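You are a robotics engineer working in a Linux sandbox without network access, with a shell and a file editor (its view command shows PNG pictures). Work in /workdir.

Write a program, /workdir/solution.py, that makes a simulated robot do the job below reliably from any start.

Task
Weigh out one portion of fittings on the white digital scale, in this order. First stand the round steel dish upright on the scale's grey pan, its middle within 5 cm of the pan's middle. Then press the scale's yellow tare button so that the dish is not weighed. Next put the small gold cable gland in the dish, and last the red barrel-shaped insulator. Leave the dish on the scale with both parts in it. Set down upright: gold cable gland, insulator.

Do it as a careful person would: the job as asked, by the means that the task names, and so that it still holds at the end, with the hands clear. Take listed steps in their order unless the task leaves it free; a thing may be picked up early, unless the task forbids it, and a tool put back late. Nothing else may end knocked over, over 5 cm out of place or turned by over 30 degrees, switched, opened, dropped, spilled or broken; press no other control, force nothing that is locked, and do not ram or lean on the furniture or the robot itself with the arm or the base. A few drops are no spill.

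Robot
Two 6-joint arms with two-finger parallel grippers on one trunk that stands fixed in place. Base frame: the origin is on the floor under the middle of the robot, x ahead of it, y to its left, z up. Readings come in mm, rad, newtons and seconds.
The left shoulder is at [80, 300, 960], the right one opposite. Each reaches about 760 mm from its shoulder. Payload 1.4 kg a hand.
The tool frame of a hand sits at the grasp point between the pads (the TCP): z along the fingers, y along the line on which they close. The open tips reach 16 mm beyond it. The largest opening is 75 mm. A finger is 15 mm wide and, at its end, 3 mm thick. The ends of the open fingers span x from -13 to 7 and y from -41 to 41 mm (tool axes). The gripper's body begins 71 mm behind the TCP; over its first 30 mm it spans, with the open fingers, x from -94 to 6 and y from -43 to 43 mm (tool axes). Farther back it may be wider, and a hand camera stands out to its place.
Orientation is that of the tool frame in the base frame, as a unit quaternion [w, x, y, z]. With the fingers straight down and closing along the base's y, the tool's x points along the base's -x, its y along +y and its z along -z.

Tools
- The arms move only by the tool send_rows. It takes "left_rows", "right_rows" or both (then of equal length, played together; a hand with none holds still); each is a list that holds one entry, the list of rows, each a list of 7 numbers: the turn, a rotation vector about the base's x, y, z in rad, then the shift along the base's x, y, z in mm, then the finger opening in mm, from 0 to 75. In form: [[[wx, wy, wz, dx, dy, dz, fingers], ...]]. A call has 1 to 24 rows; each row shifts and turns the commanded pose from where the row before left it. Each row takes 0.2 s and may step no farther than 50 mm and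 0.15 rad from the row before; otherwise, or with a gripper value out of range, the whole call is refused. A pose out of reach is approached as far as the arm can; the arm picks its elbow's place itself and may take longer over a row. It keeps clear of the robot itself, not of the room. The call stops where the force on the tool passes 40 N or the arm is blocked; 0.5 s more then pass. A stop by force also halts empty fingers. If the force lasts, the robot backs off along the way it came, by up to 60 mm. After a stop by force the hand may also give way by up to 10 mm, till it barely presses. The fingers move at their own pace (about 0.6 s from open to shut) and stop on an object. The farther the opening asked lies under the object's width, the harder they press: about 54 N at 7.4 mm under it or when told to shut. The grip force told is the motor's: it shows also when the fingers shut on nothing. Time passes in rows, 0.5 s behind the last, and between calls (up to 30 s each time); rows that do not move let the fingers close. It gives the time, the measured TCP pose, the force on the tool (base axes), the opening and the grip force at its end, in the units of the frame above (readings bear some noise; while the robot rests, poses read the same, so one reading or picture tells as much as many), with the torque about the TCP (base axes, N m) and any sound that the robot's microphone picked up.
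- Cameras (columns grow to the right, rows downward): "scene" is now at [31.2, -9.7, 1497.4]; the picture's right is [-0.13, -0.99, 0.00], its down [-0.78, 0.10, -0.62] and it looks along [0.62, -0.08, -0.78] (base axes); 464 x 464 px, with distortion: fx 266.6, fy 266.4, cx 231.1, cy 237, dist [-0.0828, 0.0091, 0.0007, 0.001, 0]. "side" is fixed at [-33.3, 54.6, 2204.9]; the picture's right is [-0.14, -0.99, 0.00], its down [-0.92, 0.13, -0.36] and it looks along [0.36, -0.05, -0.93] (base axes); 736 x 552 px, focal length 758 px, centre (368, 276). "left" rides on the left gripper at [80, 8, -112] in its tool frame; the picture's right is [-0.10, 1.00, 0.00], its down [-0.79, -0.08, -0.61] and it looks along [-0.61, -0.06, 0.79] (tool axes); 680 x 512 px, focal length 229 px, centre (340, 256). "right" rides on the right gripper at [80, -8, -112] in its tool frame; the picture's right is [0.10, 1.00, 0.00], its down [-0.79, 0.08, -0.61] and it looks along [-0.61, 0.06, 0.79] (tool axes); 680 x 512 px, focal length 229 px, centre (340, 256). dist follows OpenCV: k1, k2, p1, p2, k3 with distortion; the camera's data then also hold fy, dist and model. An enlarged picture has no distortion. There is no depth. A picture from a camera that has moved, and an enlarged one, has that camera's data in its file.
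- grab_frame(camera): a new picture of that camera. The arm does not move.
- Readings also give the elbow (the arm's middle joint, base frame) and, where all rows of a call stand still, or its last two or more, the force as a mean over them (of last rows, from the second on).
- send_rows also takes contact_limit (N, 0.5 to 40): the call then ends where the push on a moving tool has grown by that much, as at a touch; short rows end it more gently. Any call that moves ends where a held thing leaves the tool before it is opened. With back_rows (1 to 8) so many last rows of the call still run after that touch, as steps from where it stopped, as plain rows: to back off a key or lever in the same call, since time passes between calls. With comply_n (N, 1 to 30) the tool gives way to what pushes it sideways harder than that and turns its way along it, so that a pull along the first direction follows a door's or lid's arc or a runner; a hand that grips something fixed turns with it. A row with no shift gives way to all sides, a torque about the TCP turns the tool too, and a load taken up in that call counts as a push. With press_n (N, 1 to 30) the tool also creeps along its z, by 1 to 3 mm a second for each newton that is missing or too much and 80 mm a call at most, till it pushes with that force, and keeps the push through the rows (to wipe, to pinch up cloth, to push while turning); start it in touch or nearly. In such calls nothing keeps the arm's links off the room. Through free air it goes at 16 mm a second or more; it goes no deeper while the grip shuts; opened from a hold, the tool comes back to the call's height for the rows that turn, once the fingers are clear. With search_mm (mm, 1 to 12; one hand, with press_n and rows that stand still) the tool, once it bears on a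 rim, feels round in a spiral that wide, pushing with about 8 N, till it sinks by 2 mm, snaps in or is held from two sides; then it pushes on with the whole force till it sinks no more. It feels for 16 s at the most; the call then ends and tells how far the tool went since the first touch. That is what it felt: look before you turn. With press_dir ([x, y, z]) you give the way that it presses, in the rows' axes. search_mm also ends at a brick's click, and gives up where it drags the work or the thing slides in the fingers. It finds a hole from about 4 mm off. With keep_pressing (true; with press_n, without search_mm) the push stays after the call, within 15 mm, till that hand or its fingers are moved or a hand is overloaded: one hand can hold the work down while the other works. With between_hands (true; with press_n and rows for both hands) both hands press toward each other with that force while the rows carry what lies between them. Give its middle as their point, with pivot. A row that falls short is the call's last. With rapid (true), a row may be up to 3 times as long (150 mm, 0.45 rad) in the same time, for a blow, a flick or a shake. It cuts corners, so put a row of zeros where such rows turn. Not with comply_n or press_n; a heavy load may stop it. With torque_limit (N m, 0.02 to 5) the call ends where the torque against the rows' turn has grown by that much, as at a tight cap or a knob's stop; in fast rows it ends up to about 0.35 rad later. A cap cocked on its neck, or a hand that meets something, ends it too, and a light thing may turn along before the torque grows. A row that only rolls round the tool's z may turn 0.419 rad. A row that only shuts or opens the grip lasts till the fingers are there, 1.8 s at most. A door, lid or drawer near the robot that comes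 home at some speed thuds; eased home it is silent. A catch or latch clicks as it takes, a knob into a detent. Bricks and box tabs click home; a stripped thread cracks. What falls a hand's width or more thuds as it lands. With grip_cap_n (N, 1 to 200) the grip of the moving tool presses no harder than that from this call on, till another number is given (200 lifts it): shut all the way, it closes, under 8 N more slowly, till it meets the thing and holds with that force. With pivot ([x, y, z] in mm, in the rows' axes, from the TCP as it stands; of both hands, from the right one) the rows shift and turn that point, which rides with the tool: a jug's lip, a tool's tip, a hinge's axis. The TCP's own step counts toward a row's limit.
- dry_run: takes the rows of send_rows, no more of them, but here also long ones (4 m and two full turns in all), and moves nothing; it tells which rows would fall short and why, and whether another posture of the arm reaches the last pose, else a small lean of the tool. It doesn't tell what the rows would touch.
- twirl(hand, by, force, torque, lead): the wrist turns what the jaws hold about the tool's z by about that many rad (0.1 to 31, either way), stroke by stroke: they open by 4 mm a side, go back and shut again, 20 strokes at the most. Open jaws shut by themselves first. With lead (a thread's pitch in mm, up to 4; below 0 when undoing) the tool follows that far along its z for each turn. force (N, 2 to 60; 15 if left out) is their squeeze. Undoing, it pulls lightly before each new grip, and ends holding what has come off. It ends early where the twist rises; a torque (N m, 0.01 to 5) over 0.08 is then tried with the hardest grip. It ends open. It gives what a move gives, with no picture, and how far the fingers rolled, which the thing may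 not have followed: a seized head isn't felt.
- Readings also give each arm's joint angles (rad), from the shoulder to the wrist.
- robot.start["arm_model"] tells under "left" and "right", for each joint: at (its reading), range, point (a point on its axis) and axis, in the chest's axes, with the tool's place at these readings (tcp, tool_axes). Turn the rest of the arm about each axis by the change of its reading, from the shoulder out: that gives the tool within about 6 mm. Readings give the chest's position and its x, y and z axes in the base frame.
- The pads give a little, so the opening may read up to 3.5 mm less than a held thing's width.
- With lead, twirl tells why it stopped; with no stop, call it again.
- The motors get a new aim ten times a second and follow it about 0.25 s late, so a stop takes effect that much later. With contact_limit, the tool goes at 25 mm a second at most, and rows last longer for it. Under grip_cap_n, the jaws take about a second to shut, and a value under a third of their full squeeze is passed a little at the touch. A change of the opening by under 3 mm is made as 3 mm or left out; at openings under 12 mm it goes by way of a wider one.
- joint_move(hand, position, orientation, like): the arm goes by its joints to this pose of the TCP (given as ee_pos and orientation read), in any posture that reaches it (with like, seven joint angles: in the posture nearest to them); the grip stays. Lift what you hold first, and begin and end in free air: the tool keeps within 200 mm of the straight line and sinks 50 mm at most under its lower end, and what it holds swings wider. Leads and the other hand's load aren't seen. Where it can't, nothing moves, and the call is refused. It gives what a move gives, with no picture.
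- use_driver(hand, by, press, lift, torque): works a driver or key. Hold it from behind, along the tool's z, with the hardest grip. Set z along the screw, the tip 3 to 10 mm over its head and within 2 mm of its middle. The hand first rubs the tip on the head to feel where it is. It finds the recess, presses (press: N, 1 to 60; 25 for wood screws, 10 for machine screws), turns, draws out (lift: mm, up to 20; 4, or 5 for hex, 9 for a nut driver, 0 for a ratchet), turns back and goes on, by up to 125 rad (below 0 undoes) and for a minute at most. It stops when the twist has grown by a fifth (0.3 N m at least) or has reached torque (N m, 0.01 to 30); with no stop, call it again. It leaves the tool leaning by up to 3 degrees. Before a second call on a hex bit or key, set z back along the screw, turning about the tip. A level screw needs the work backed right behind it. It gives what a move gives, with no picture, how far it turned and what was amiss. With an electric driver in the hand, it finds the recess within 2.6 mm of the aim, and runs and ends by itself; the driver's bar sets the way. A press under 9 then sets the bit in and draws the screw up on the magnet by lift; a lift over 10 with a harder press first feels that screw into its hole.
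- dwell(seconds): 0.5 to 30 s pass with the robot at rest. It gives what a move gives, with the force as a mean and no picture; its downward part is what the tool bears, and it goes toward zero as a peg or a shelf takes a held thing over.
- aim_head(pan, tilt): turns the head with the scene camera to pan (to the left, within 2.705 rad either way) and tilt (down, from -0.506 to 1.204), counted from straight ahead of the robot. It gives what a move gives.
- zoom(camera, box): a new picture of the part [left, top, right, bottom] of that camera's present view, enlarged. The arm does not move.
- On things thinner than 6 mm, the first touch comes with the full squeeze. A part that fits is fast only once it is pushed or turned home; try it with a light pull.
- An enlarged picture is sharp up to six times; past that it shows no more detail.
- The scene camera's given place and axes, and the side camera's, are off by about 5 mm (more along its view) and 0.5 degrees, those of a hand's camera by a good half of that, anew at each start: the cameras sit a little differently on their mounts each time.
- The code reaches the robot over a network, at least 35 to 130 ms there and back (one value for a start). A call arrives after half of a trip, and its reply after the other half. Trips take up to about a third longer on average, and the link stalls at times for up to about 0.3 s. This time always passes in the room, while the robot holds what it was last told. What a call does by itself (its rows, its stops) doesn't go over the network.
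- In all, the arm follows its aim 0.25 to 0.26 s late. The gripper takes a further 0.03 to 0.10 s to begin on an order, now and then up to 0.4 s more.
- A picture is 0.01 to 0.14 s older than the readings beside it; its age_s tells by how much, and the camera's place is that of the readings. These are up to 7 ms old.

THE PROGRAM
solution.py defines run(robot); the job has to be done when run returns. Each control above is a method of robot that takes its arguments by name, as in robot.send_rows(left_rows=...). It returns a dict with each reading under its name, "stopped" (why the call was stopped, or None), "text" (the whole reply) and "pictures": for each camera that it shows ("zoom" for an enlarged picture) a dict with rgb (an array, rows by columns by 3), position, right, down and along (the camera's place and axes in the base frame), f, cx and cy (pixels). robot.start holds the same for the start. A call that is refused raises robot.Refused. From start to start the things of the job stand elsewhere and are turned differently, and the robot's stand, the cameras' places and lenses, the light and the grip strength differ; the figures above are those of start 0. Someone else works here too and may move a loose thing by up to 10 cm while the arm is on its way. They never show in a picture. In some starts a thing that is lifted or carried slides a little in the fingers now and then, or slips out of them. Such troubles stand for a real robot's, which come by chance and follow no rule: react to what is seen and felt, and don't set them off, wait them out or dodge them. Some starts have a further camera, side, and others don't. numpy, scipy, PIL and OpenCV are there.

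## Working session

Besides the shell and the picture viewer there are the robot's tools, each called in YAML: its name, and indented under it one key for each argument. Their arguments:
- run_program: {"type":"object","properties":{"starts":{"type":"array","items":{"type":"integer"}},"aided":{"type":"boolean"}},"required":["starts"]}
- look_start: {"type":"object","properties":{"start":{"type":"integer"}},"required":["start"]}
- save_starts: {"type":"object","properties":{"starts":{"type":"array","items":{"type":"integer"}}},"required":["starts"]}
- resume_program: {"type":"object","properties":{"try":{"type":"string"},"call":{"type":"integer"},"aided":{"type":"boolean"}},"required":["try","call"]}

Start 0 reads:
time_s: 0.0
left_ee_pos: [396.4, 299.9, 885.4]
left_orientation: [0.0, 0.004, 1.0, 0.004]
left_wrist_force: [-0.3, -0.5, -0.2]
left_wrist_torque: [0.0, -0.02, 0.0]
left_finger_gap: 75.0
left_gripper_force: 0.1
left_joint angles: [0.003, 0.464, 0.0, 1.628, 1.049, 1.578, -0.005]
left_elbow: [198.1, 298.9, 1195.9]
right_ee_pos: [306.6, -300.6, 884.5]
right_orientation: [0.003, 0.0, 1.0, 0.003]
right_wrist_force: [-0.3, -0.7, -0.8]
right_wrist_torque: [-0.03, 0.0, 0.0]
right_finger_gap: 75.0
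right_gripper_force: 0.1
right_joint angles: [-0.005, 0.138, 0.0, 2.066, 0.932, 1.566, -0.005]
right_elbow: [115.9, -299.9, 1221.9]
chest position: [-0.1, 0.1, 959.9]
chest axes: [[1.0, 0.0, 0.0], [0.0, 1.0, 0.0], [0.0, 0.0, 1.0]]
head pan, tilt: [-0.126, 0.899]
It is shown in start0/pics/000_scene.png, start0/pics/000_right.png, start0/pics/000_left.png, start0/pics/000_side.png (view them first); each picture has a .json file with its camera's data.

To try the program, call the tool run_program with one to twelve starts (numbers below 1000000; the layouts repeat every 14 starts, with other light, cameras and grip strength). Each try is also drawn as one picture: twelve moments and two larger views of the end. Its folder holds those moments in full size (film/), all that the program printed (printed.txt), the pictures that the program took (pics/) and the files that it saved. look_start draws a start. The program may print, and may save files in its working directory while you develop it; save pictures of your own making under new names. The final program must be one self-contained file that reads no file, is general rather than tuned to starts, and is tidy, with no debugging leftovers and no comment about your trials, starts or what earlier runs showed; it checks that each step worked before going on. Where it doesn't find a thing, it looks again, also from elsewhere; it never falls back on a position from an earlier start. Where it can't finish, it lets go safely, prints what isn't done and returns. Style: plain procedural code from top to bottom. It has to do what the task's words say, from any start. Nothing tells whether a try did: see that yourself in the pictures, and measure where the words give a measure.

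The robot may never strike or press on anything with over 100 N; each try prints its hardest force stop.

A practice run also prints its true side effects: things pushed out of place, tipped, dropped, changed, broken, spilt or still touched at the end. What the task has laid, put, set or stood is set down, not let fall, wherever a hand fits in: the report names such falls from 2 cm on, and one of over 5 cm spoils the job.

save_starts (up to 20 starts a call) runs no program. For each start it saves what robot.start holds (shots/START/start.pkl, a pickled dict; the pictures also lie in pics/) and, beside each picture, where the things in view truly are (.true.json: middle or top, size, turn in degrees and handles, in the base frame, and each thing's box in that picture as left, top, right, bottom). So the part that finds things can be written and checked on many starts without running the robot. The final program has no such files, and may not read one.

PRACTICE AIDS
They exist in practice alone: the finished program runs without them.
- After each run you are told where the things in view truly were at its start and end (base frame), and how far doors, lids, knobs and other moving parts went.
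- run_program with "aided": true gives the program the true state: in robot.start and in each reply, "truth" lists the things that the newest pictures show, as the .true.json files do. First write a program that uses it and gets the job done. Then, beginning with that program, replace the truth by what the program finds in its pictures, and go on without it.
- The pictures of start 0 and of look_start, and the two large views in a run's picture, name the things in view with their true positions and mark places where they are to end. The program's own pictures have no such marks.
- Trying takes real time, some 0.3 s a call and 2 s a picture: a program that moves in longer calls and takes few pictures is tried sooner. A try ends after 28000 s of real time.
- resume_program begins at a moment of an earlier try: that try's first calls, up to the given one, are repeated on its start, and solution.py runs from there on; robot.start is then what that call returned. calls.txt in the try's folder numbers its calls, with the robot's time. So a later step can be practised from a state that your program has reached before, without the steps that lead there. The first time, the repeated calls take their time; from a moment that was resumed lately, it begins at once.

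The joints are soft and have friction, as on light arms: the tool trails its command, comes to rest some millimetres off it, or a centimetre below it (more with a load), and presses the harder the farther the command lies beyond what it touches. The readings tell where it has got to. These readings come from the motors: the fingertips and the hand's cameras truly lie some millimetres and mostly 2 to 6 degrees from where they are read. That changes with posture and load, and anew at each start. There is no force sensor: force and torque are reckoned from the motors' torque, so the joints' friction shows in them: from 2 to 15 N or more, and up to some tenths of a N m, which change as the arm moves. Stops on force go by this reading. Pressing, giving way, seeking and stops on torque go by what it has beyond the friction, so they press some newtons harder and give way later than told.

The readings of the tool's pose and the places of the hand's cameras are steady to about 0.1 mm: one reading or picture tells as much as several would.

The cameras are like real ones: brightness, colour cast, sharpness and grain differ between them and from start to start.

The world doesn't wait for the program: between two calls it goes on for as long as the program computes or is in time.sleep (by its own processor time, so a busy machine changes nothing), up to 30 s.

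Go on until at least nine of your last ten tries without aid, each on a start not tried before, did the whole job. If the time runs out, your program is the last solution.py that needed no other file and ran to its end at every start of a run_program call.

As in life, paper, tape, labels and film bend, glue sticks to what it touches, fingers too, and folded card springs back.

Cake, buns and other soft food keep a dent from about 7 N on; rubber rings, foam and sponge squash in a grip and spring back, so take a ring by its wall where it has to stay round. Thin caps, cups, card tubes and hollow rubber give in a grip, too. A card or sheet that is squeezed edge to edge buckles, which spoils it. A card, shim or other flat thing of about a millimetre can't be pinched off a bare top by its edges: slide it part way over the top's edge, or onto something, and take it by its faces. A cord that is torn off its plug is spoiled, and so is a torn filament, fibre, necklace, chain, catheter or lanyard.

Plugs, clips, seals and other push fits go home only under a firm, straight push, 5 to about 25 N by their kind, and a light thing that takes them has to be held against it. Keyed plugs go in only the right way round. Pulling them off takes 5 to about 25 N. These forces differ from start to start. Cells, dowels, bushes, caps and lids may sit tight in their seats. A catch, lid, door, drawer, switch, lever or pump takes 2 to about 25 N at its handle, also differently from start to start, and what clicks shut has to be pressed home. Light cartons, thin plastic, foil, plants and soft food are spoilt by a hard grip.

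```bash
cd /workdir; ls -laR . | head -50; cat start0/pics/*.json; nproc; python3 -c "import cv2, scipy, numpy; print(cv2.__version__, scipy.__version__, numpy.__version__)"; python3 --version
```

```text
.:
total 16
drwxr-xr-x  4 agent agent 4096 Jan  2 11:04 .
drwxr-xr-x 22 root  root  4096 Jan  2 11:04 ..
drwxr-xr-x  2 agent agent 4096 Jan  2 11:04 pics
drwxr-xr-x  3 agent agent 4096 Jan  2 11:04 start0

./pics:
total 8
drwxr-xr-x 2 agent agent 4096 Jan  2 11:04 .
drwxr-xr-x 4 agent agent 4096 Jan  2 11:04 ..

./start0:
total 12
drwxr-xr-x 3 agent agent 4096 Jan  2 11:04 .
drwxr-xr-x 4 agent agent 4096 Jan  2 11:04 ..
drwxr-xr-x 2 agent agent 4096 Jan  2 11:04 pics

./start0/pics:
total 1836
drwxr-xr-x 2 agent agent   4096 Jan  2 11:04 .
drwxr-xr-x 3 agent agent   4096 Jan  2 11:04 ..
-rw-r--r-- 1 agent agent    195 Jan  1  1970 000_left.json
-rw-r--r-- 1 agent agent 415727 Jan  1  1970 000_left.png
-rw-r--r-- 1 agent agent    196 Jan  1  1970 000_right.json
-rw-r--r-- 1 agent agent 506190 Jan  1  1970 000_right.png
-rw-r--r-- 1 agent agent    272 Jan  1  1970 000_scene.json
-rw-r--r-- 1 agent agent 305310 Jan  1  1970 000_scene.png
-rw-r--r-- 1 agent agent    195 Jan  1  1970 000_side.json
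-rw-r--r-- 1 agent agent 619766 Jan  1  1970 000_side.png
{"position": [316.3, 306.4, 997.0], "right": [0.1059, 0.9943, 0.0056], "down": [0.787, -0.0873, 0.6108], "along": [0.6078, -0.0602, -0.7918], "f": 229.1, "cx": 340.0, "cy": 256.0, "age_s": 0.038}{"position": [225.5, -309.9, 994.8], "right": [-0.0968, 0.9953, 0.0023], "down": [0.7841, 0.0747, 0.6162], "along": [0.6131, 0.0615, -0.7876], "f": 229.1, "cx": 340.0, "cy": 256.0, "age_s": 0.034}{"position": [31.2, -9.7, 1497.4], "right": [-0.1254, -0.9921, 0.0], "down": [-0.7762, 0.0981, -0.6229], "along": [0.6179, -0.0781, -0.7823], "f": 266.6, "cx": 231.1, "cy": 237.0, "fy": 266.4, "dist": [-0.0828, 0.0091, 0.0007, 0.001, 0], "model": "radial", "age_s": 0.035}{"position": [-33.3, 54.6, 2204.9], "right": [-0.1444, -0.9895, 0.0], "down": [-0.9228, 0.1347, -0.3611], "along": [0.3573, -0.0521, -0.9325], "f": 758.3, "cx": 368.0, "cy": 276.0, "age_s": 0.05}2
4.12.0 1.16.1 2.3.5
Python 3.13.15
```

View /workdir/start0/pics/000_scene.png

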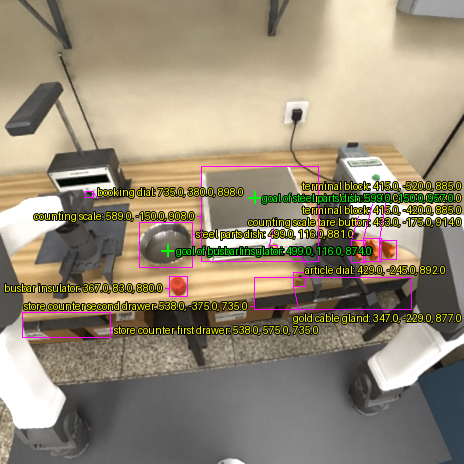

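View /workdir/start0/pics/000_side.png

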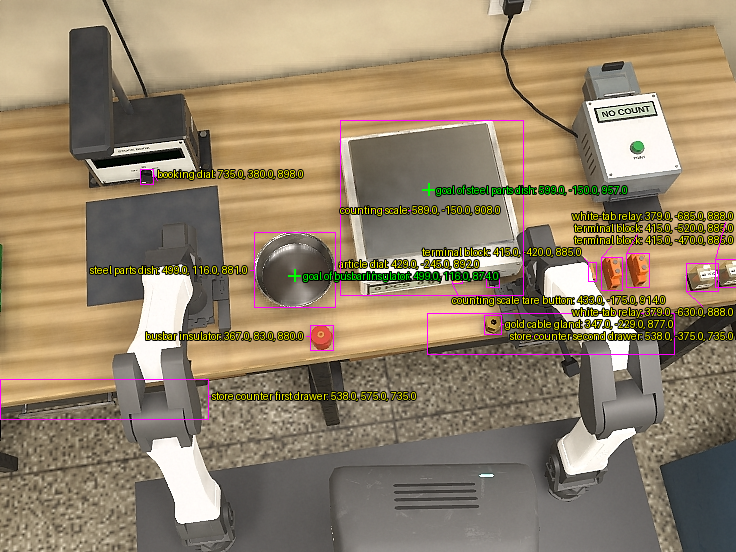

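View /workdir/start0/pics/000_left.png

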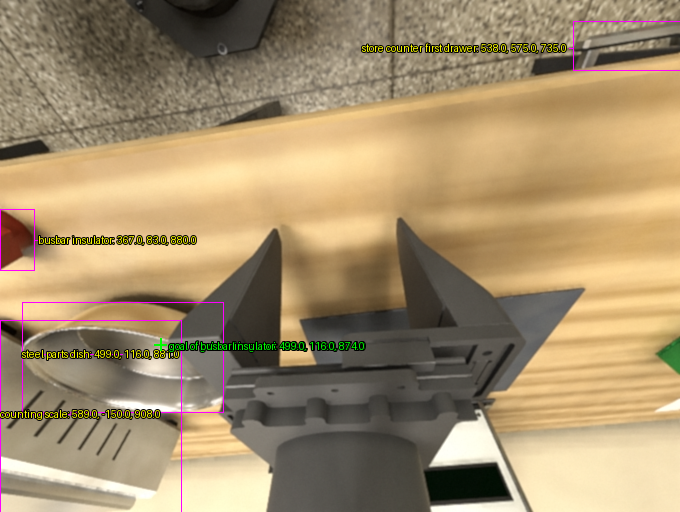

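View /workdir/start0/pics/000_right.png

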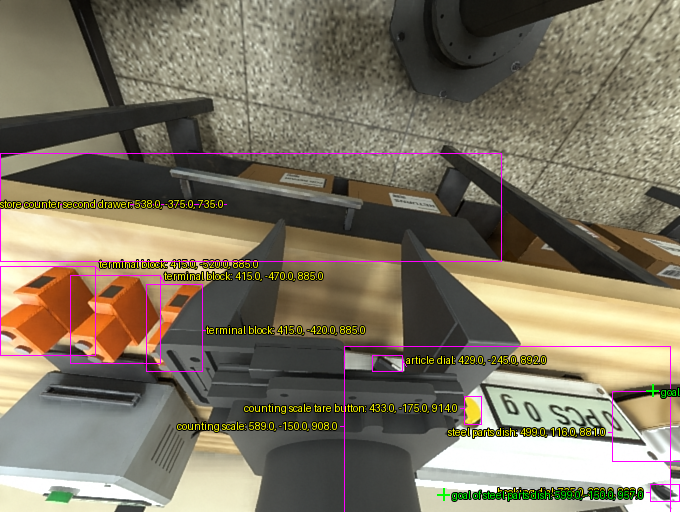

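save_starts:
  starts: [0,1,2,3,4,5,6,7,8,9,10,11,12,13,14,15,16,17,18,19]

```text
shots/0: start.pkl, pics/000_scene.true.json, pics/000_right.true.json, pics/000_left.true.json, pics/000_side.true.json
shots/1: start.pkl, pics/000_scene.true.json, pics/000_right.true.json, pics/000_left.true.json, pics/000_side.true.json
shots/2: start.pkl, pics/000_scene.true.json, pics/000_right.true.json, pics/000_left.true.json, pics/000_side.true.json
shots/3: start.pkl, pics/000_scene.true.json, pics/000_right.true.json, pics/000_left.true.json, pics/000_side.true.json
shots/4: start.pkl, pics/000_scene.true.json, pics/000_right.true.json, pics/000_left.true.json, pics/000_side.true.json
shots/5: start.pkl, pics/000_scene.true.json, pics/000_right.true.json, pics/000_left.true.json, pics/000_side.true.json
shots/6: start.pkl, pics/000_scene.true.json, pics/000_right.true.json, pics/000_left.true.json, pics/000_side.true.json
shots/7: start.pkl, pics/000_scene.true.json, pics/000_right.true.json, pics/000_left.true.json, pics/000_side.true.json
shots/8: start.pkl, pics/000_scene.true.json, pics/000_right.true.json, pics/000_left.true.json, pics/000_side.true.json
shots/9: start.pkl, pics/000_scene.true.json, pics/000_right.true.json, pics/000_left.true.json, pics/000_side.true.json
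shots/10: start.pkl, pics/000_scene.true.json, pics/000_right.true.json, pics/000_left.true.json, pics/000_side.true.json
shots/11: start.pkl, pics/000_scene.true.json, pics/000_right.true.json, pics/000_left.true.json, pics/000_side.true.json
shots/12: start.pkl, pics/000_scene.true.json, pics/000_right.true.json, pics/000_left.true.json, pics/000_side.true.json
shots/13: start.pkl, pics/000_scene.true.json, pics/000_right.true.json, pics/000_left.true.json, pics/000_side.true.json
shots/14: start.pkl, pics/000_scene.true.json, pics/000_right.true.json, pics/000_left.true.json, pics/000_side.true.json
shots/15: start.pkl, pics/000_scene.true.json, pics/000_right.true.json, pics/000_left.true.json, pics/000_side.true.json
shots/16: start.pkl, pics/000_scene.true.json, pics/000_right.true.json, pics/000_left.true.json, pics/000_side.true.json
shots/17: start.pkl, pics/000_scene.true.json, pics/000_right.true.json, pics/000_left.true.json, pics/000_side.true.json
shots/18: start.pkl, pics/000_scene.true.json, pics/000_right.true.json, pics/000_left.true.json, pics/000_side.true.json
shots/19: start.pkl, pics/000_scene.true.json, pics/000_right.true.json, pics/000_left.true.json, pics/000_side.true.json
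```

```bash
cd /workdir; ls -R shots/0 shots/1; cat shots/0/pics/000_scene.true.json; python3 -c "
import pickle
s=pickle.load(open('shots/0/start.pkl','rb'))
for k,v in s.items():
    if k=='pictures':
        for c,p in v.items(): print(c,{a:(b if a!='rgb' else b.shape) for a,b in p.items()})
    else: print(k,repr(v))
"
```

```text
shots/0:
pics
start.pkl

shots/0/pics:
000_left.json
000_left.png
000_left.true.json
000_right.json
000_right.png
000_right.true.json
000_scene.json
000_scene.png
000_scene.true.json
000_side.json
000_side.png
000_side.true.json

shots/1:
pics
start.pkl

shots/1/pics:
000_left.json
000_left.png
000_left.true.json
000_right.json
000_right.png
000_right.true.json
000_scene.json
000_scene.png
000_scene.true.json
000_side.json
000_side.png
000_side.true.json
{"time_s": 0.0, "things": [{"name": "steel parts dish", "centre": [499.0, 116.0, 881.0], "size": [150.0, 146.0, 42.0], "yaw": 106.0, "tilt": 0, "foot_top_z": [860.0, 902.0], "box": [139, 222, 192, 267]}, {"name": "counting scale pan", "top": [599.0, -150.0, 957.0], "size": [250.0, 230.0], "yaw": -90.0}, {"name": "counting scale tare button", "centre": [433.0, -175.0, 914.0], "handles": [[428.0, -175.0, 914.0]], "moves": "slides", "axis": [1.0, 0.0, 0.0], "now": -0.0, "shut_open": [0.0, 4.0], "box": [269, 245, 277, 251]}, {"name": "gold cable gland", "centre": [347.0, -229.0, 877.0], "size": [28.0, 24.0, 35.0], "yaw": -179.0, "tilt": 0, "foot_top_z": [860.0, 895.0], "box": [293, 272, 305, 286]}, {"name": "parts dish", "top": [499.0, 116.0, 874.0], "size": [94.0, 94.0], "yaw": 106.0}, {"name": "busbar insulator", "centre": [367.0, 83.0, 880.0], "size": [42.0, 36.0, 40.0], "yaw": 150.0, "tilt": 0, "foot_top_z": [860.0, 900.0], "box": [169, 276, 187, 296]}, {"name": "article dial", "centre":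 [429.0, -245.0, 892.0], "handles": [[422.0, -245.0, 892.0]], "moves": "turns", "axis": [1.0, 0.0, 0.0], "pivot": [439.0, -245.0, 892.0], "now": 0.0, "shut_open": [0.0, 120.0], "box": [292, 246, 301, 256]}, {"name": "terminal block", "centre": [415.0, -420.0, 885.0], "size": [16.0, 56.0, 50.0], "yaw": -90.0, "tilt": 0, "foot_top_z": [860.0, 910.0], "box": [351, 240, 365, 262]}, {"name": "terminal block", "centre": [415.0, -470.0, 885.0], "size": [16.0, 56.0, 50.0], "yaw": -90.0, "tilt": 0, "foot_top_z": [860.0, 910.0], "box": [363, 238, 381, 261]}, {"name": "terminal block", "centre": [415.0, -520.0, 885.0], "size": [16.0, 56.0, 50.0], "yaw": -90.0, "tilt": 0, "foot_top_z": [860.0, 910.0], "box": [379, 240, 396, 259]}, {"name": "store counter second drawer", "centre": [538.0, -375.0, 735.0], "handles": [[325.0, -375.0, 783.0]], "moves": "slides", "axis": [-1.0, 0.0, 0.0], "now": 0.0, "shut_open": [0.0, 360.0], "box": [254, 277, 411, 309]}, {"name": "counting scale", "centre": [589.0, -150.0, 908.0], "size": [300.0, 300.0, 97.0], "yaw": -90.0, "tilt": 0, "foot_top_z": [860.0, 957.0], "box": [201, 166, 318, 261]}, {"name": "white-tab relay", "centre": [379.0, -630.0, 888.0], "size": [34.0, 34.0, 57.0], "yaw": -90.0, "tilt": 0, "foot_top_z": [860.0, 917.0]}, {"name": "store counter first drawer", "centre": [538.0, 575.0, 735.0], "handles": [[325.0, 575.0, 783.0]], "moves": "slides", "axis": [-1.0, 0.0, 0.0], "now": 0.0, "shut_open": [0.0, 360.0], "box": [22, 312, 110, 337]}, {"name": "booking dial", "centre": [735.0, 380.0, 898.0], "handles": [[728.0, 380.0, 898.0]], "moves": "turns", "axis": [1.0, 0.0, 0.0], "pivot": [745.0, 380.0, 898.0], "now": 0.0, "shut_open": [0.0, 120.0], "box": [85, 191, 93, 197]}, {"name": "white-tab relay", "centre": [379.0, -685.0, 888.0], "size":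 [34.0, 34.0, 57.0], "yaw": -90.0, "tilt": 0, "foot_top_z": [860.0, 917.0]}]}stopped None
text 'time_s: 0.0\nleft_ee_pos: [396.4, 299.9, 885.4]\nleft_orientation: [0.0, 0.004, 1.0, 0.004]\nleft_wrist_force: [-0.3, -0.5, -0.2]\nleft_wrist_torque: [0.0, -0.02, 0.0]\nleft_finger_gap: 75.0\nleft_gripper_force: 0.1\nleft_joint angles: [0.003, 0.464, 0.0, 1.628, 1.049, 1.578, -0.005]\nleft_elbow: [198.1, 298.9, 1195.9]\nright_ee_pos: [306.6, -300.6, 884.5]\nright_orientation: [0.003, 0.0, 1.0, 0.003]\nright_wrist_force: [-0.3, -0.7, -0.8]\nright_wrist_torque: [-0.03, 0.0, 0.0]\nright_finger_gap: 75.0\nright_gripper_force: 0.1\nright_joint angles: [-0.005, 0.138, 0.0, 2.066, 0.932, 1.566, -0.005]\nright_elbow: [115.9, -299.9, 1221.9]\nchest position: [-0.1, 0.1, 959.9]\nchest axes: [[1.0, 0.0, 0.0], [0.0, 1.0, 0.0], [0.0, 0.0, 1.0]]\nhead pan, tilt: [-0.126, 0.899]'
time_s 0.0
left_ee_pos [396.4, 299.9, 885.4]
left_orientation [0.0, 0.004, 1.0, 0.004]
left_wrist_force [-0.3, -0.5, -0.2]
left_wrist_torque [0.0, -0.02, 0.0]
left_finger_gap 75.0
left_gripper_force 0.1
left_joint angles [0.003, 0.464, 0.0, 1.628, 1.049, 1.578, -0.005]
left_elbow [198.1, 298.9, 1195.9]
right_ee_pos [306.6, -300.6, 884.5]
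right_orientation [0.003, 0.0, 1.0, 0.003]
right_wrist_force [-0.3, -0.7, -0.8]
right_wrist_torque [-0.03, 0.0, 0.0]
right_finger_gap 75.0
right_gripper_force 0.1
right_joint angles [-0.005, 0.138, 0.0, 2.066, 0.932, 1.566, -0.005]
right_elbow [115.9, -299.9, 1221.9]
chest position [-0.1, 0.1, 959.9]
chest axes [[1.0, 0.0, 0.0], [0.0, 1.0, 0.0], [0.0, 0.0, 1.0]]
head pan, tilt [-0.126, 0.899]
scene {'position': array([  31.2,   -9.7, 1497.4]), 'right': array([-0.1254, -0.9921,  0.    ]), 'down': array([-0.7762,  0.0981, -0.6229]), 'along': array([ 0.6179, -0.0781, -0.7823]), 'f': 266.6, 'cx': 231.1, 'cy': 237.0, 'fy': 266.4, 'dist': array([-0.0828,  0.0091,  0.0007,  0.001 ,  0.    ]), 'model': 'radial', 'age_s': 0.035, 'rgb': (464, 464, 3)}
right {'position': array([ 225.5, -309.9,  994.8]), 'right': array([-0.0968,  0.9953,  0.0023]), 'down': array([0.7841, 0.0747, 0.6162]), 'along': array([ 0.6131,  0.0615, -0.7876]), 'f': 229.1, 'cx': 340.0, 'cy': 256.0, 'age_s': 0.034, 'rgb': (512, 680, 3)}
left {'position': array([316.3, 306.4, 997. ]), 'right': array([0.1059, 0.9943, 0.0056]), 'down': array([ 0.787 , -0.0873,  0.6108]), 'along': array([ 0.6078, -0.0602, -0.7918]), 'f': 229.1, 'cx': 340.0, 'cy': 256.0, 'age_s': 0.038, 'rgb': (512, 680, 3)}
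side {'position': array([ -33.3,   54.6, 2204.9]), 'right': array([-0.1444, -0.9895,  0.    ]), 'down': array([-0.9228,  0.1347, -0.3611]), 'along': array([ 0.3573, -0.0521, -0.9325]), 'f': 758.3, 'cx': 368.0, 'cy': 276.0, 'age_s': 0.05, 'rgb': (552, 736, 3)}
arm_model {'left': {'at': [0.00436, 0.46478, 0.0, 1.62822, 1.04912, 1.57813, -0.00436], 'range': [[-2.58309, 3.01942], [-1.53589, 2.05949], [0.0, 0.0], [0.03491, 3.05433], [-1.53589, 1.53589], [0.03491, 3.10669], [-2.05949, 2.05949]], 'point': [[60.0, 300.0, -40.9], [80.0, 299.9, 0.0], [80.0, 299.9, 0.0], [198.3, 299.4, 236.0], [440.6, 298.3, 165.8], [480.1, 298.2, 91.8], [440.5, 298.6, 56.5]], 'axis': [[0.0, 0.0, -1.0], [0.0043, 1.0, 0.0], [0.0, 0.0, 0.0], [0.0043, 1.0, 0.0], [0.0043, 1.0, 0.0], [1.0, -0.0043, -0.0005], [0.0005, -0.0074, 1.0]], 'slides': [False, False, False, False, False, False, False], 'tcp': [396.5, 300.0, -74.5], 'tool_axes': [[-1.0, 0.0087, 0.0005], [0.0087, 0.9999, 0.0074], [-0.0005, 0.0074, -1.0]]}, 'right': {'at': [-0.00524, 0.13753, 0.0, 2.06595, 0.9327, 1.56643, -0.00454], 'range': [[-2.58309, 3.01942], [-1.53589, 2.05949], [0.0, 0.0], [0.03491, 3.05433], [-1.53589, 1.53589], [0.03491, 3.10669], [-2.05949, 2.05949]], 'point': [[60.0, -300.0, -40.9], [80.0, -300.1, 0.0], [80.0, -300.1, 0.0], [116.2, -300.3, 261.5], [349.2, -301.5, 165.1], [389.1, -301.7, 91.3], [349.8, -301.3, 55.8]], 'axis': [[0.0, 0.0, 1.0], [0.0052, 1.0, 0.0], [0.0, 0.0, 0.0], [0.0052, 1.0, 0.0], [0.0052, 1.0, 0.0], [-1.0, 0.0052, -0.0055], [0.0055, 0.0044, -1.0]], 'slides': [False, False, False, False, False, False, False], 'tcp': [306.6, -300.7, -75.5], 'tool_axes': [[-1.0, 0.0007, -0.0055], [0.0007, 1.0, 0.0044], [0.0055, 0.0044, -1.0]]}}
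```

```bash
cd /workdir; mkdir -p dev; cat > dev/summ.py <<'E'
import pickle, json, glob, numpy as np, sys, os
for i in sorted(int(d) for d in os.listdir('shots')):
    s=pickle.load(open(f'shots/{i}/start.pkl','rb'))
    T={}
    for f in glob.glob(f'shots/{i}/pics/*.true.json'):
        for t in json.load(open(f))['things']: T[t['name']]=t
    g=lambda n: (T[n].get('centre',T[n].get('top')),T[n].get('yaw'),T[n].get('size')) if n in T else None
    print(i,list(s['pictures']),'L',s['left_ee_pos'],'R',s['right_ee_pos'],s['head pan, tilt'],s['chest position'])
    for n in ['steel parts dish','counting scale pan','counting scale tare button','gold cable gland','busbar insulator']:
        print('    ',n,g(n), T[n].get('foot_top_z','') if n in T else '', T[n].get('axis','') if n in T else '')
    print('     other:',[n for n in T if n not in ['steel parts dish','counting scale pan','counting scale tare button','gold cable gland','busbar insulator']])
E
python3 dev/summ.py
cat > dev/mont.py <<'E'
import sys, cv2, numpy as np
out=sys.argv[1]; cols=int(sys.argv[2]); w=int(sys.argv[3]); fs=sys.argv[4:]
ims=[]
for f in fs:
    im=cv2.imread(f)
    if im is None: continue
    h=int(im.shape[0]*w/im.shape[1]); im=cv2.resize(im,(w,h),interpolation=cv2.INTER_AREA if w<im.shape[1] else cv2.INTER_CUBIC)
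    cv2.putText(im,f[-34:],(3,12),0,0.4,(0,255,255),1); ims.append(im)
H=max(i.shape[0] for i in ims)
ims=[np.pad(i,((0,H-i.shape[0]),(0,0),(0,0))) for i in ims]
while len(ims)%cols: ims.append(ims[0]*0)
cv2.imwrite(out,np.vstack([np.hstack(ims[i:i+cols]) for i in range(0,len(ims),cols)]))
E
python3 dev/mont.py dev/m1.png 4 464 shots/{0,1,2,3,4,5,6,7}/pics/000_scene.png
python3 dev/mont.py dev/m2.png 4 464 shots/{8,9,10,11,12,13,14,15}/pics/000_scene.png
```

```text
0 ['scene', 'right', 'left', 'side'] L [396.4, 299.9, 885.4] R [306.6, -300.6, 884.5] [-0.126, 0.899] [-0.1, 0.1, 959.9]
     steel parts dish ([499.0, 116.0, 881.0], 106.0, [150.0, 146.0, 42.0]) [860.0, 902.0] 
     counting scale pan ([599.0, -150.0, 957.0], -90.0, [250.0, 230.0])  
     counting scale tare button ([433.0, -175.0, 914.0], None, None)  [1.0, 0.0, 0.0]
     gold cable gland ([347.0, -229.0, 877.0], -179.0, [28.0, 24.0, 35.0]) [860.0, 895.0] 
     busbar insulator ([367.0, 83.0, 880.0], 150.0, [42.0, 36.0, 40.0]) [860.0, 900.0] 
     other: ['parts dish', 'article dial', 'terminal block', 'store counter second drawer', 'counting scale', 'white-tab relay', 'store counter first drawer', 'booking dial']
1 ['scene', 'right', 'left', 'side'] L [393.7, 301.9, 890.6] R [398.5, -299.6, 885.2] [-0.026, 0.764] [0.1, 0.2, 960.0]
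     steel parts dish ([507.0, 110.0, 881.0], -62.0, [150.0, 146.0, 42.0]) [860.0, 902.0] 
     counting scale pan ([685.0, -157.0, 957.0], -90.0, [250.0, 230.0])  
     counting scale tare button ([519.0, -182.0, 914.0], None, None)  [1.0, 0.0, 0.0]
     gold cable gland ([474.0, -177.0, 877.0], -157.0, [28.0, 24.0, 35.0]) [860.0, 895.0] 
     busbar insulator ([440.0, -107.0, 880.0], -157.0, [42.0, 36.0, 40.0]) [860.0, 900.0] 
     other: ['parts dish', 'article dial', 'terminal block', 'store counter second drawer', 'counting scale', 'store counter first drawer', 'booking dial', 'ticket printer print button']
2 ['scene', 'right', 'left', 'side'] L [225.4, 613.0, 886.7] R [307.5, -300.1, 884.3] [0.321, 0.862] [-0.2, 0.0, 959.9]
     steel parts dish ([510.0, 449.0, 881.0], -37.0, [150.0, 146.0, 42.0]) [860.0, 902.0] 
     counting scale pan ([683.0, 150.0, 957.0], -90.0, [250.0, 230.0])  
     counting scale tare button ([517.0, 125.0, 914.0], None, None)  [1.0, 0.0, 0.0]
     gold cable gland ([397.0, 73.0, 877.0], -155.0, [28.0, 24.0, 35.0]) [860.0, 895.0] 
     busbar insulator ([464.0, 224.0, 880.0], 146.0, [42.0, 36.0, 40.0]) [860.0, 900.0] 
     other: ['parts dish', 'terminal block', 'white-tab relay', 'ticket printer print button', 'ticket printer', 'store counter second drawer']
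3 ['scene', 'right', 'left', 'side'] L [397.1, 300.3, 885.8] R [397.0, -300.2, 885.3] [0.206, 0.747] [-0.2, -0.0, 960.1]
     steel parts dish ([585.0, 225.0, 881.0], -132.0, [150.0, 146.0, 42.0]) [860.0, 902.0] 
     counting scale pan ([685.0, -49.0, 957.0], -90.0, [250.0, 230.0])  
     counting scale tare button ([519.0, -74.0, 914.0], None, None)  [1.0, 0.0, 0.0]
     gold cable gland ([451.0, -95.0, 877.0], -132.0, [28.0, 24.0, 35.0]) [860.0, 895.0] 
     busbar insulator ([448.0, 12.0, 880.0], 149.0, [42.0, 36.0, 40.0]) [860.0, 900.0] 
     other: ['parts dish', 'terminal block', 'article dial', 'white-tab relay', 'store counter second drawer', 'ticket printer print button', 'ticket printer']
4 ['scene', 'right', 'left', 'side'] L [393.5, 303.1, 889.2] R [307.8, -299.5, 884.4] [-0.082, 1.012] [-0.0, 0.1, 960.0]
     steel parts dish ([572.0, 157.0, 881.0], 157.0, [150.0, 146.0, 42.0]) [860.0, 902.0] 
     counting scale pan ([635.0, -192.0, 957.0], -90.0, [250.0, 230.0])  
     counting scale tare button ([469.0, -217.0, 914.0], None, None)  [1.0, 0.0, 0.0]
     gold cable gland ([347.0, -192.0, 877.0], -178.0, [28.0, 24.0, 35.0]) [860.0, 895.0] 
     busbar insulator ([434.0, -161.0, 880.0], 105.0, [42.0, 36.0, 40.0]) [860.0, 900.0] 
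     other: ['parts dish', 'terminal block', 'article dial', 'store counter second drawer', 'counting scale', 'store counter first drawer', 'booking dial', 'white-tab relay']
5 ['scene', 'right', 'left', 'side'] L [397.8, 299.8, 885.1] R [396.6, -303.5, 884.9] [-0.152, 0.735] [-0.0, 0.0, 960.0]
     steel parts dish ([550.0, 22.0, 881.0], -171.0, [150.0, 146.0, 42.0]) [860.0, 902.0] 
     counting scale pan ([666.0, -250.0, 957.0], -90.0, [250.0, 230.0])  
     counting scale tare button ([500.0, -275.0, 914.0], None, None)  [1.0, 0.0, 0.0]
     gold cable gland ([441.0, -373.0, 877.0], 131.0, [28.0, 24.0, 35.0]) [860.0, 895.0] 
     busbar insulator ([434.0, -189.0, 880.0], 99.0, [42.0, 36.0, 40.0]) [860.0, 900.0] 
     other: ['parts dish', 'terminal block', 'counting scale', 'store counter second drawer', 'store counter first drawer', 'booking dial', 'job tray', 'ticket printer print button']
6 ['scene', 'right', 'left', 'side'] L [398.1, 301.1, 885.0] R [304.8, -298.8, 884.2] [-0.316, 0.998] [-0.1, 0.1, 960.0]
     steel parts dish ([637.0, 77.0, 881.0], 179.0, [150.0, 146.0, 42.0]) [860.0, 902.0] 
     counting scale pan ([622.0, -200.0, 957.0], -90.0, [250.0, 230.0])  
     counting scale tare button ([456.0, -225.0, 914.0], None, None)  [1.0, 0.0, 0.0]
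     gold cable gland ([350.0, -119.0, 877.0], -33.0, [28.0, 24.0, 35.0]) [860.0, 895.0] 
     busbar insulator ([368.0, -37.0, 880.0], 98.0, [42.0, 36.0, 40.0]) [860.0, 900.0] 
     other: ['parts dish', 'terminal block', 'article dial', 'store counter second drawer', 'store counter first drawer', 'booking dial', 'counting scale', 'white-tab relay']
7 ['scene', 'right', 'left', 'side'] L [392.9, 300.9, 889.1] R [306.4, -298.4, 884.3] [0.154, 1.03] [-0.0, 0.0, 959.9]
     steel parts dish ([517.0, 246.0, 881.0], 173.0, [150.0, 146.0, 42.0]) [860.0, 902.0] 
     counting scale pan ([693.0, -50.0, 957.0], -90.0, [250.0, 230.0])  
     counting scale tare button ([527.0, -75.0, 914.0], None, None)  [1.0, 0.0, 0.0]
     gold cable gland ([378.0, -69.0, 877.0], 22.0, [28.0, 24.0, 35.0]) [860.0, 895.0] 
     busbar insulator ([394.0, 131.0, 880.0], 44.0, [42.0, 36.0, 40.0]) [860.0, 900.0] 
     other: ['parts dish', 'terminal block', 'article dial', 'store counter second drawer', 'white-tab relay', 'ticket printer print button', 'ticket printer']
8 ['scene', 'right', 'left', 'side'] L [398.2, 303.2, 884.9] R [305.6, -300.0, 884.0] [-0.054, 0.958] [0.1, -0.1, 960.1]
     steel parts dish ([580.0, 124.0, 881.0], -156.0, [150.0, 146.0, 42.0]) [860.0, 902.0] 
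     counting scale pan ([635.0, -147.0, 957.0], -90.0, [250.0, 230.0])  
     counting scale tare button ([469.0, -172.0, 914.0], None, None)  [1.0, 0.0, 0.0]
     gold cable gland ([410.0, -94.0, 877.0], 75.0, [28.0, 24.0, 35.0]) [860.0, 895.0] 
     busbar insulator ([373.0, -164.0, 880.0], -11.0, [42.0, 36.0, 40.0]) [860.0, 900.0] 
     other: ['parts dish', 'terminal block', 'article dial', 'store counter first drawer', 'store counter second drawer', 'booking dial', 'counting scale', 'job tray']
9 ['scene', 'right', 'left', 'side'] L [398.4, 303.4, 885.5] R [305.9, -299.6, 884.3] [-0.227, 0.93] [-0.1, -0.1, 960.2]
     steel parts dish ([466.0, 78.0, 881.0], 142.0, [150.0, 146.0, 42.0]) [860.0, 902.0] 
     counting scale pan ([645.0, -250.0, 957.0], -90.0, [250.0, 230.0])  
     counting scale tare button ([479.0, -275.0, 914.0], None, None)  [1.0, 0.0, 0.0]
     gold cable gland ([420.0, -216.0, 877.0], -6.0, [28.0, 24.0, 35.0]) [860.0, 895.0] 
     busbar insulator ([427.0, -68.0, 880.0], -180.0, [42.0, 36.0, 40.0]) [860.0, 900.0] 
     other: ['parts dish', 'article dial', 'terminal block', 'store counter first drawer', 'counting scale', 'store counter second drawer', 'booking dial', 'job tray']
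10 ['scene', 'right', 'left', 'side'] L [397.9, 299.4, 884.9] R [304.5, -299.9, 883.8] [-0.054, 0.82] [0.0, -0.1, 960.1]
     steel parts dish ([546.0, 155.0, 881.0], -90.0, [150.0, 146.0, 42.0]) [860.0, 902.0] 
     counting scale pan ([635.0, -191.0, 957.0], -90.0, [250.0, 230.0])  
     counting scale tare button None  
     gold cable gland ([377.0, -244.0, 877.0], -159.0, [28.0, 24.0, 35.0]) [860.0, 895.0] 
     busbar insulator ([389.0, -19.0, 880.0], 56.0, [42.0, 36.0, 40.0]) [860.0, 900.0] 
     other: ['parts dish', 'terminal block', 'article dial', 'store counter second drawer', 'counting scale', 'store counter first drawer', 'booking dial', 'white-tab relay', 'ticket printer print button']
11 ['scene', 'right', 'left', 'side'] L [396.9, 302.6, 886.3] R [306.3, -302.2, 884.4] [-0.201, 0.96] [-0.1, -0.1, 959.9]
     steel parts dish ([578.0, 55.0, 881.0], -167.0, [150.0, 146.0, 42.0]) [860.0, 902.0] 
     counting scale pan ([634.0, -200.0, 957.0], -90.0, [250.0, 230.0])  
     counting scale tare button ([468.0, -225.0, 914.0], None, None)  [1.0, 0.0, 0.0]
     gold cable gland ([405.0, -252.0, 877.0], -12.0, [28.0, 24.0, 35.0]) [860.0, 895.0] 
     busbar insulator ([424.0, -119.0, 880.0], 24.0, [42.0, 36.0, 40.0]) [860.0, 900.0] 
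     other: ['parts dish', 'article dial', 'terminal block', 'store counter first drawer', 'counting scale', 'store counter second drawer', 'booking dial', 'white-tab relay']
12 ['scene', 'right', 'left', 'side'] L [399.6, 301.0, 887.2] R [394.9, -299.1, 885.3] [0.173, 0.853] [-0.1, -0.1, 960.1]
     steel parts dish ([674.0, 194.0, 881.0], -101.0, [150.0, 146.0, 42.0]) [860.0, 902.0] 
     counting scale pan ([685.0, -63.0, 957.0], -90.0, [250.0, 230.0])  
     counting scale tare button ([519.0, -88.0, 914.0], None, None)  [1.0, 0.0, 0.0]
     gold cable gland ([416.0, -170.0, 877.0], 71.0, [28.0, 24.0, 35.0]) [860.0, 895.0] 
     busbar insulator ([452.0, 30.0, 880.0], 149.0, [42.0, 36.0, 40.0]) [860.0, 900.0] 
     other: ['parts dish', 'terminal block', 'article dial', 'store counter second drawer', 'white-tab relay', 'ticket printer print button']
13 ['scene', 'right', 'left', 'side'] L [397.3, 299.9, 886.1] R [397.1, -303.5, 885.1] [0.155, 0.834] [0.1, 0.0, 959.8]
     steel parts dish ([519.0, 211.0, 881.0], -97.0, [150.0, 146.0, 42.0]) [860.0, 902.0] 
     counting scale pan ([718.0, -100.0, 957.0], -90.0, [250.0, 230.0])  
     counting scale tare button ([552.0, -125.0, 914.0], None, None)  [1.0, 0.0, 0.0]
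     gold cable gland ([458.0, -44.0, 877.0], 63.0, [28.0, 24.0, 35.0]) [860.0, 895.0] 
     busbar insulator ([506.0, 18.0, 880.0], -173.0, [42.0, 36.0, 40.0]) [860.0, 900.0] 
     other: ['parts dish', 'terminal block', 'article dial', 'store counter second drawer', 'white-tab relay', 'ticket printer print button', 'ticket printer', 'counting scale', 'store counter first drawer']
14 ['scene', 'right', 'left', 'side'] L [396.5, 297.9, 885.2] R [306.4, -300.8, 884.5] [-0.04, 0.97] [0.0, 0.1, 960.1]
     steel parts dish ([499.0, 116.0, 881.0], 106.0, [150.0, 146.0, 42.0]) [860.0, 902.0] 
     counting scale pan ([599.0, -150.0, 957.0], -90.0, [250.0, 230.0])  
     counting scale tare button ([433.0, -175.0, 914.0], None, None)  [1.0, 0.0, 0.0]
     gold cable gland ([347.0, -229.0, 877.0], -179.0, [28.0, 24.0, 35.0]) [860.0, 895.0] 
     busbar insulator ([367.0, 83.0, 880.0], 150.0, [42.0, 36.0, 40.0]) [860.0, 900.0] 
     other: ['parts dish', 'terminal block', 'article dial', 'store counter second drawer', 'counting scale', 'white-tab relay', 'store counter first drawer', 'booking dial']
15 ['scene', 'right', 'left', 'side'] L [393.3, 300.3, 889.4] R [397.8, -301.3, 884.9] [0.075, 0.871] [-0.0, 0.0, 960.0]
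     steel parts dish ([507.0, 110.0, 881.0], -62.0, [150.0, 146.0, 42.0]) [860.0, 902.0] 
     counting scale pan ([685.0, -157.0, 957.0], -90.0, [250.0, 230.0])  
     counting scale tare button ([519.0, -182.0, 914.0], None, None)  [1.0, 0.0, 0.0]
     gold cable gland ([474.0, -177.0, 877.0], -157.0, [28.0, 24.0, 35.0]) [860.0, 895.0] 
     busbar insulator ([440.0, -107.0, 880.0], -157.0, [42.0, 36.0, 40.0]) [860.0, 900.0] 
     other: ['parts dish', 'article dial', 'terminal block', 'store counter second drawer', 'counting scale', 'store counter first drawer', 'booking dial', 'ticket printer print button']
16 ['scene', 'right', 'left', 'side'] L [225.9, 612.9, 886.9] R [307.2, -300.0, 884.4] [0.524, 0.941] [0.1, 0.0, 960.1]
     steel parts dish ([510.0, 449.0, 881.0], -37.0, [150.0, 146.0, 42.0]) [860.0, 902.0] 
     counting scale pan ([683.0, 150.0, 957.0], -90.0, [250.0, 230.0])  
     counting scale tare button ([517.0, 125.0, 914.0], None, None)  [1.0, 0.0, 0.0]
     gold cable gland ([397.0, 73.0, 877.0], -155.0, [28.0, 24.0, 35.0]) [860.0, 895.0] 
     busbar insulator ([464.0, 224.0, 880.0], 146.0, [42.0, 36.0, 40.0]) [860.0, 900.0] 
     other: ['parts dish', 'terminal block', 'white-tab relay', 'ticket printer print button', 'ticket printer', 'store counter second drawer']
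17 ['scene', 'right', 'left', 'side'] L [397.3, 299.7, 886.1] R [396.6, -300.8, 885.3] [0.251, 0.731] [-0.0, 0.0, 960.0]
     steel parts dish ([585.0, 225.0, 881.0], -132.0, [150.0, 146.0, 42.0]) [860.0, 902.0] 
     counting scale pan ([685.0, -49.0, 957.0], -90.0, [250.0, 230.0])  
     counting scale tare button ([519.0, -74.0, 914.0], None, None)  [1.0, 0.0, 0.0]
     gold cable gland ([451.0, -95.0, 877.0], -132.0, [28.0, 24.0, 35.0]) [860.0, 895.0] 
     busbar insulator ([448.0, 12.0, 880.0], 149.0, [42.0, 36.0, 40.0]) [860.0, 900.0] 
     other: ['parts dish', 'terminal block', 'article dial', 'white-tab relay', 'store counter second drawer', 'ticket printer print button', 'ticket printer', 'counting scale']
18 ['scene', 'right', 'left', 'side'] L [393.2, 302.1, 888.9] R [307.8, -296.9, 884.4] [-0.014, 0.846] [0.2, -0.2, 959.8]
     steel parts dish ([572.0, 157.0, 881.0], 157.0, [150.0, 146.0, 42.0]) [860.0, 902.0] 
     counting scale pan ([635.0, -192.0, 957.0], -90.0, [250.0, 230.0])  
     counting scale tare button ([469.0, -217.0, 914.0], None, None)  [1.0, 0.0, 0.0]
     gold cable gland ([347.0, -192.0, 877.0], -178.0, [28.0, 24.0, 35.0]) [860.0, 895.0] 
     busbar insulator ([434.0, -161.0, 880.0], 105.0, [42.0, 36.0, 40.0]) [860.0, 900.0] 
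     other: ['parts dish', 'terminal block', 'article dial', 'store counter second drawer', 'counting scale', 'store counter first drawer', 'booking dial', 'white-tab relay']
19 ['scene', 'right', 'left', 'side'] L [398.1, 299.5, 885.3] R [396.5, -303.5, 884.9] [-0.211, 0.827] [-0.1, -0.1, 959.9]
     steel parts dish ([550.0, 22.0, 881.0], -171.0, [150.0, 146.0, 42.0]) [860.0, 902.0] 
     counting scale pan ([666.0, -250.0, 957.0], -90.0, [250.0, 230.0])  
     counting scale tare button ([500.0, -275.0, 914.0], None, None)  [1.0, 0.0, 0.0]
     gold cable gland ([441.0, -373.0, 877.0], 131.0, [28.0, 24.0, 35.0]) [860.0, 895.0] 
     busbar insulator ([434.0, -189.0, 880.0], 99.0, [42.0, 36.0, 40.0]) [860.0, 900.0] 
     other: ['parts dish', 'article dial', 'terminal block', 'counting scale', 'store counter second drawer', 'store counter first drawer', 'booking dial', 'job tray']
```

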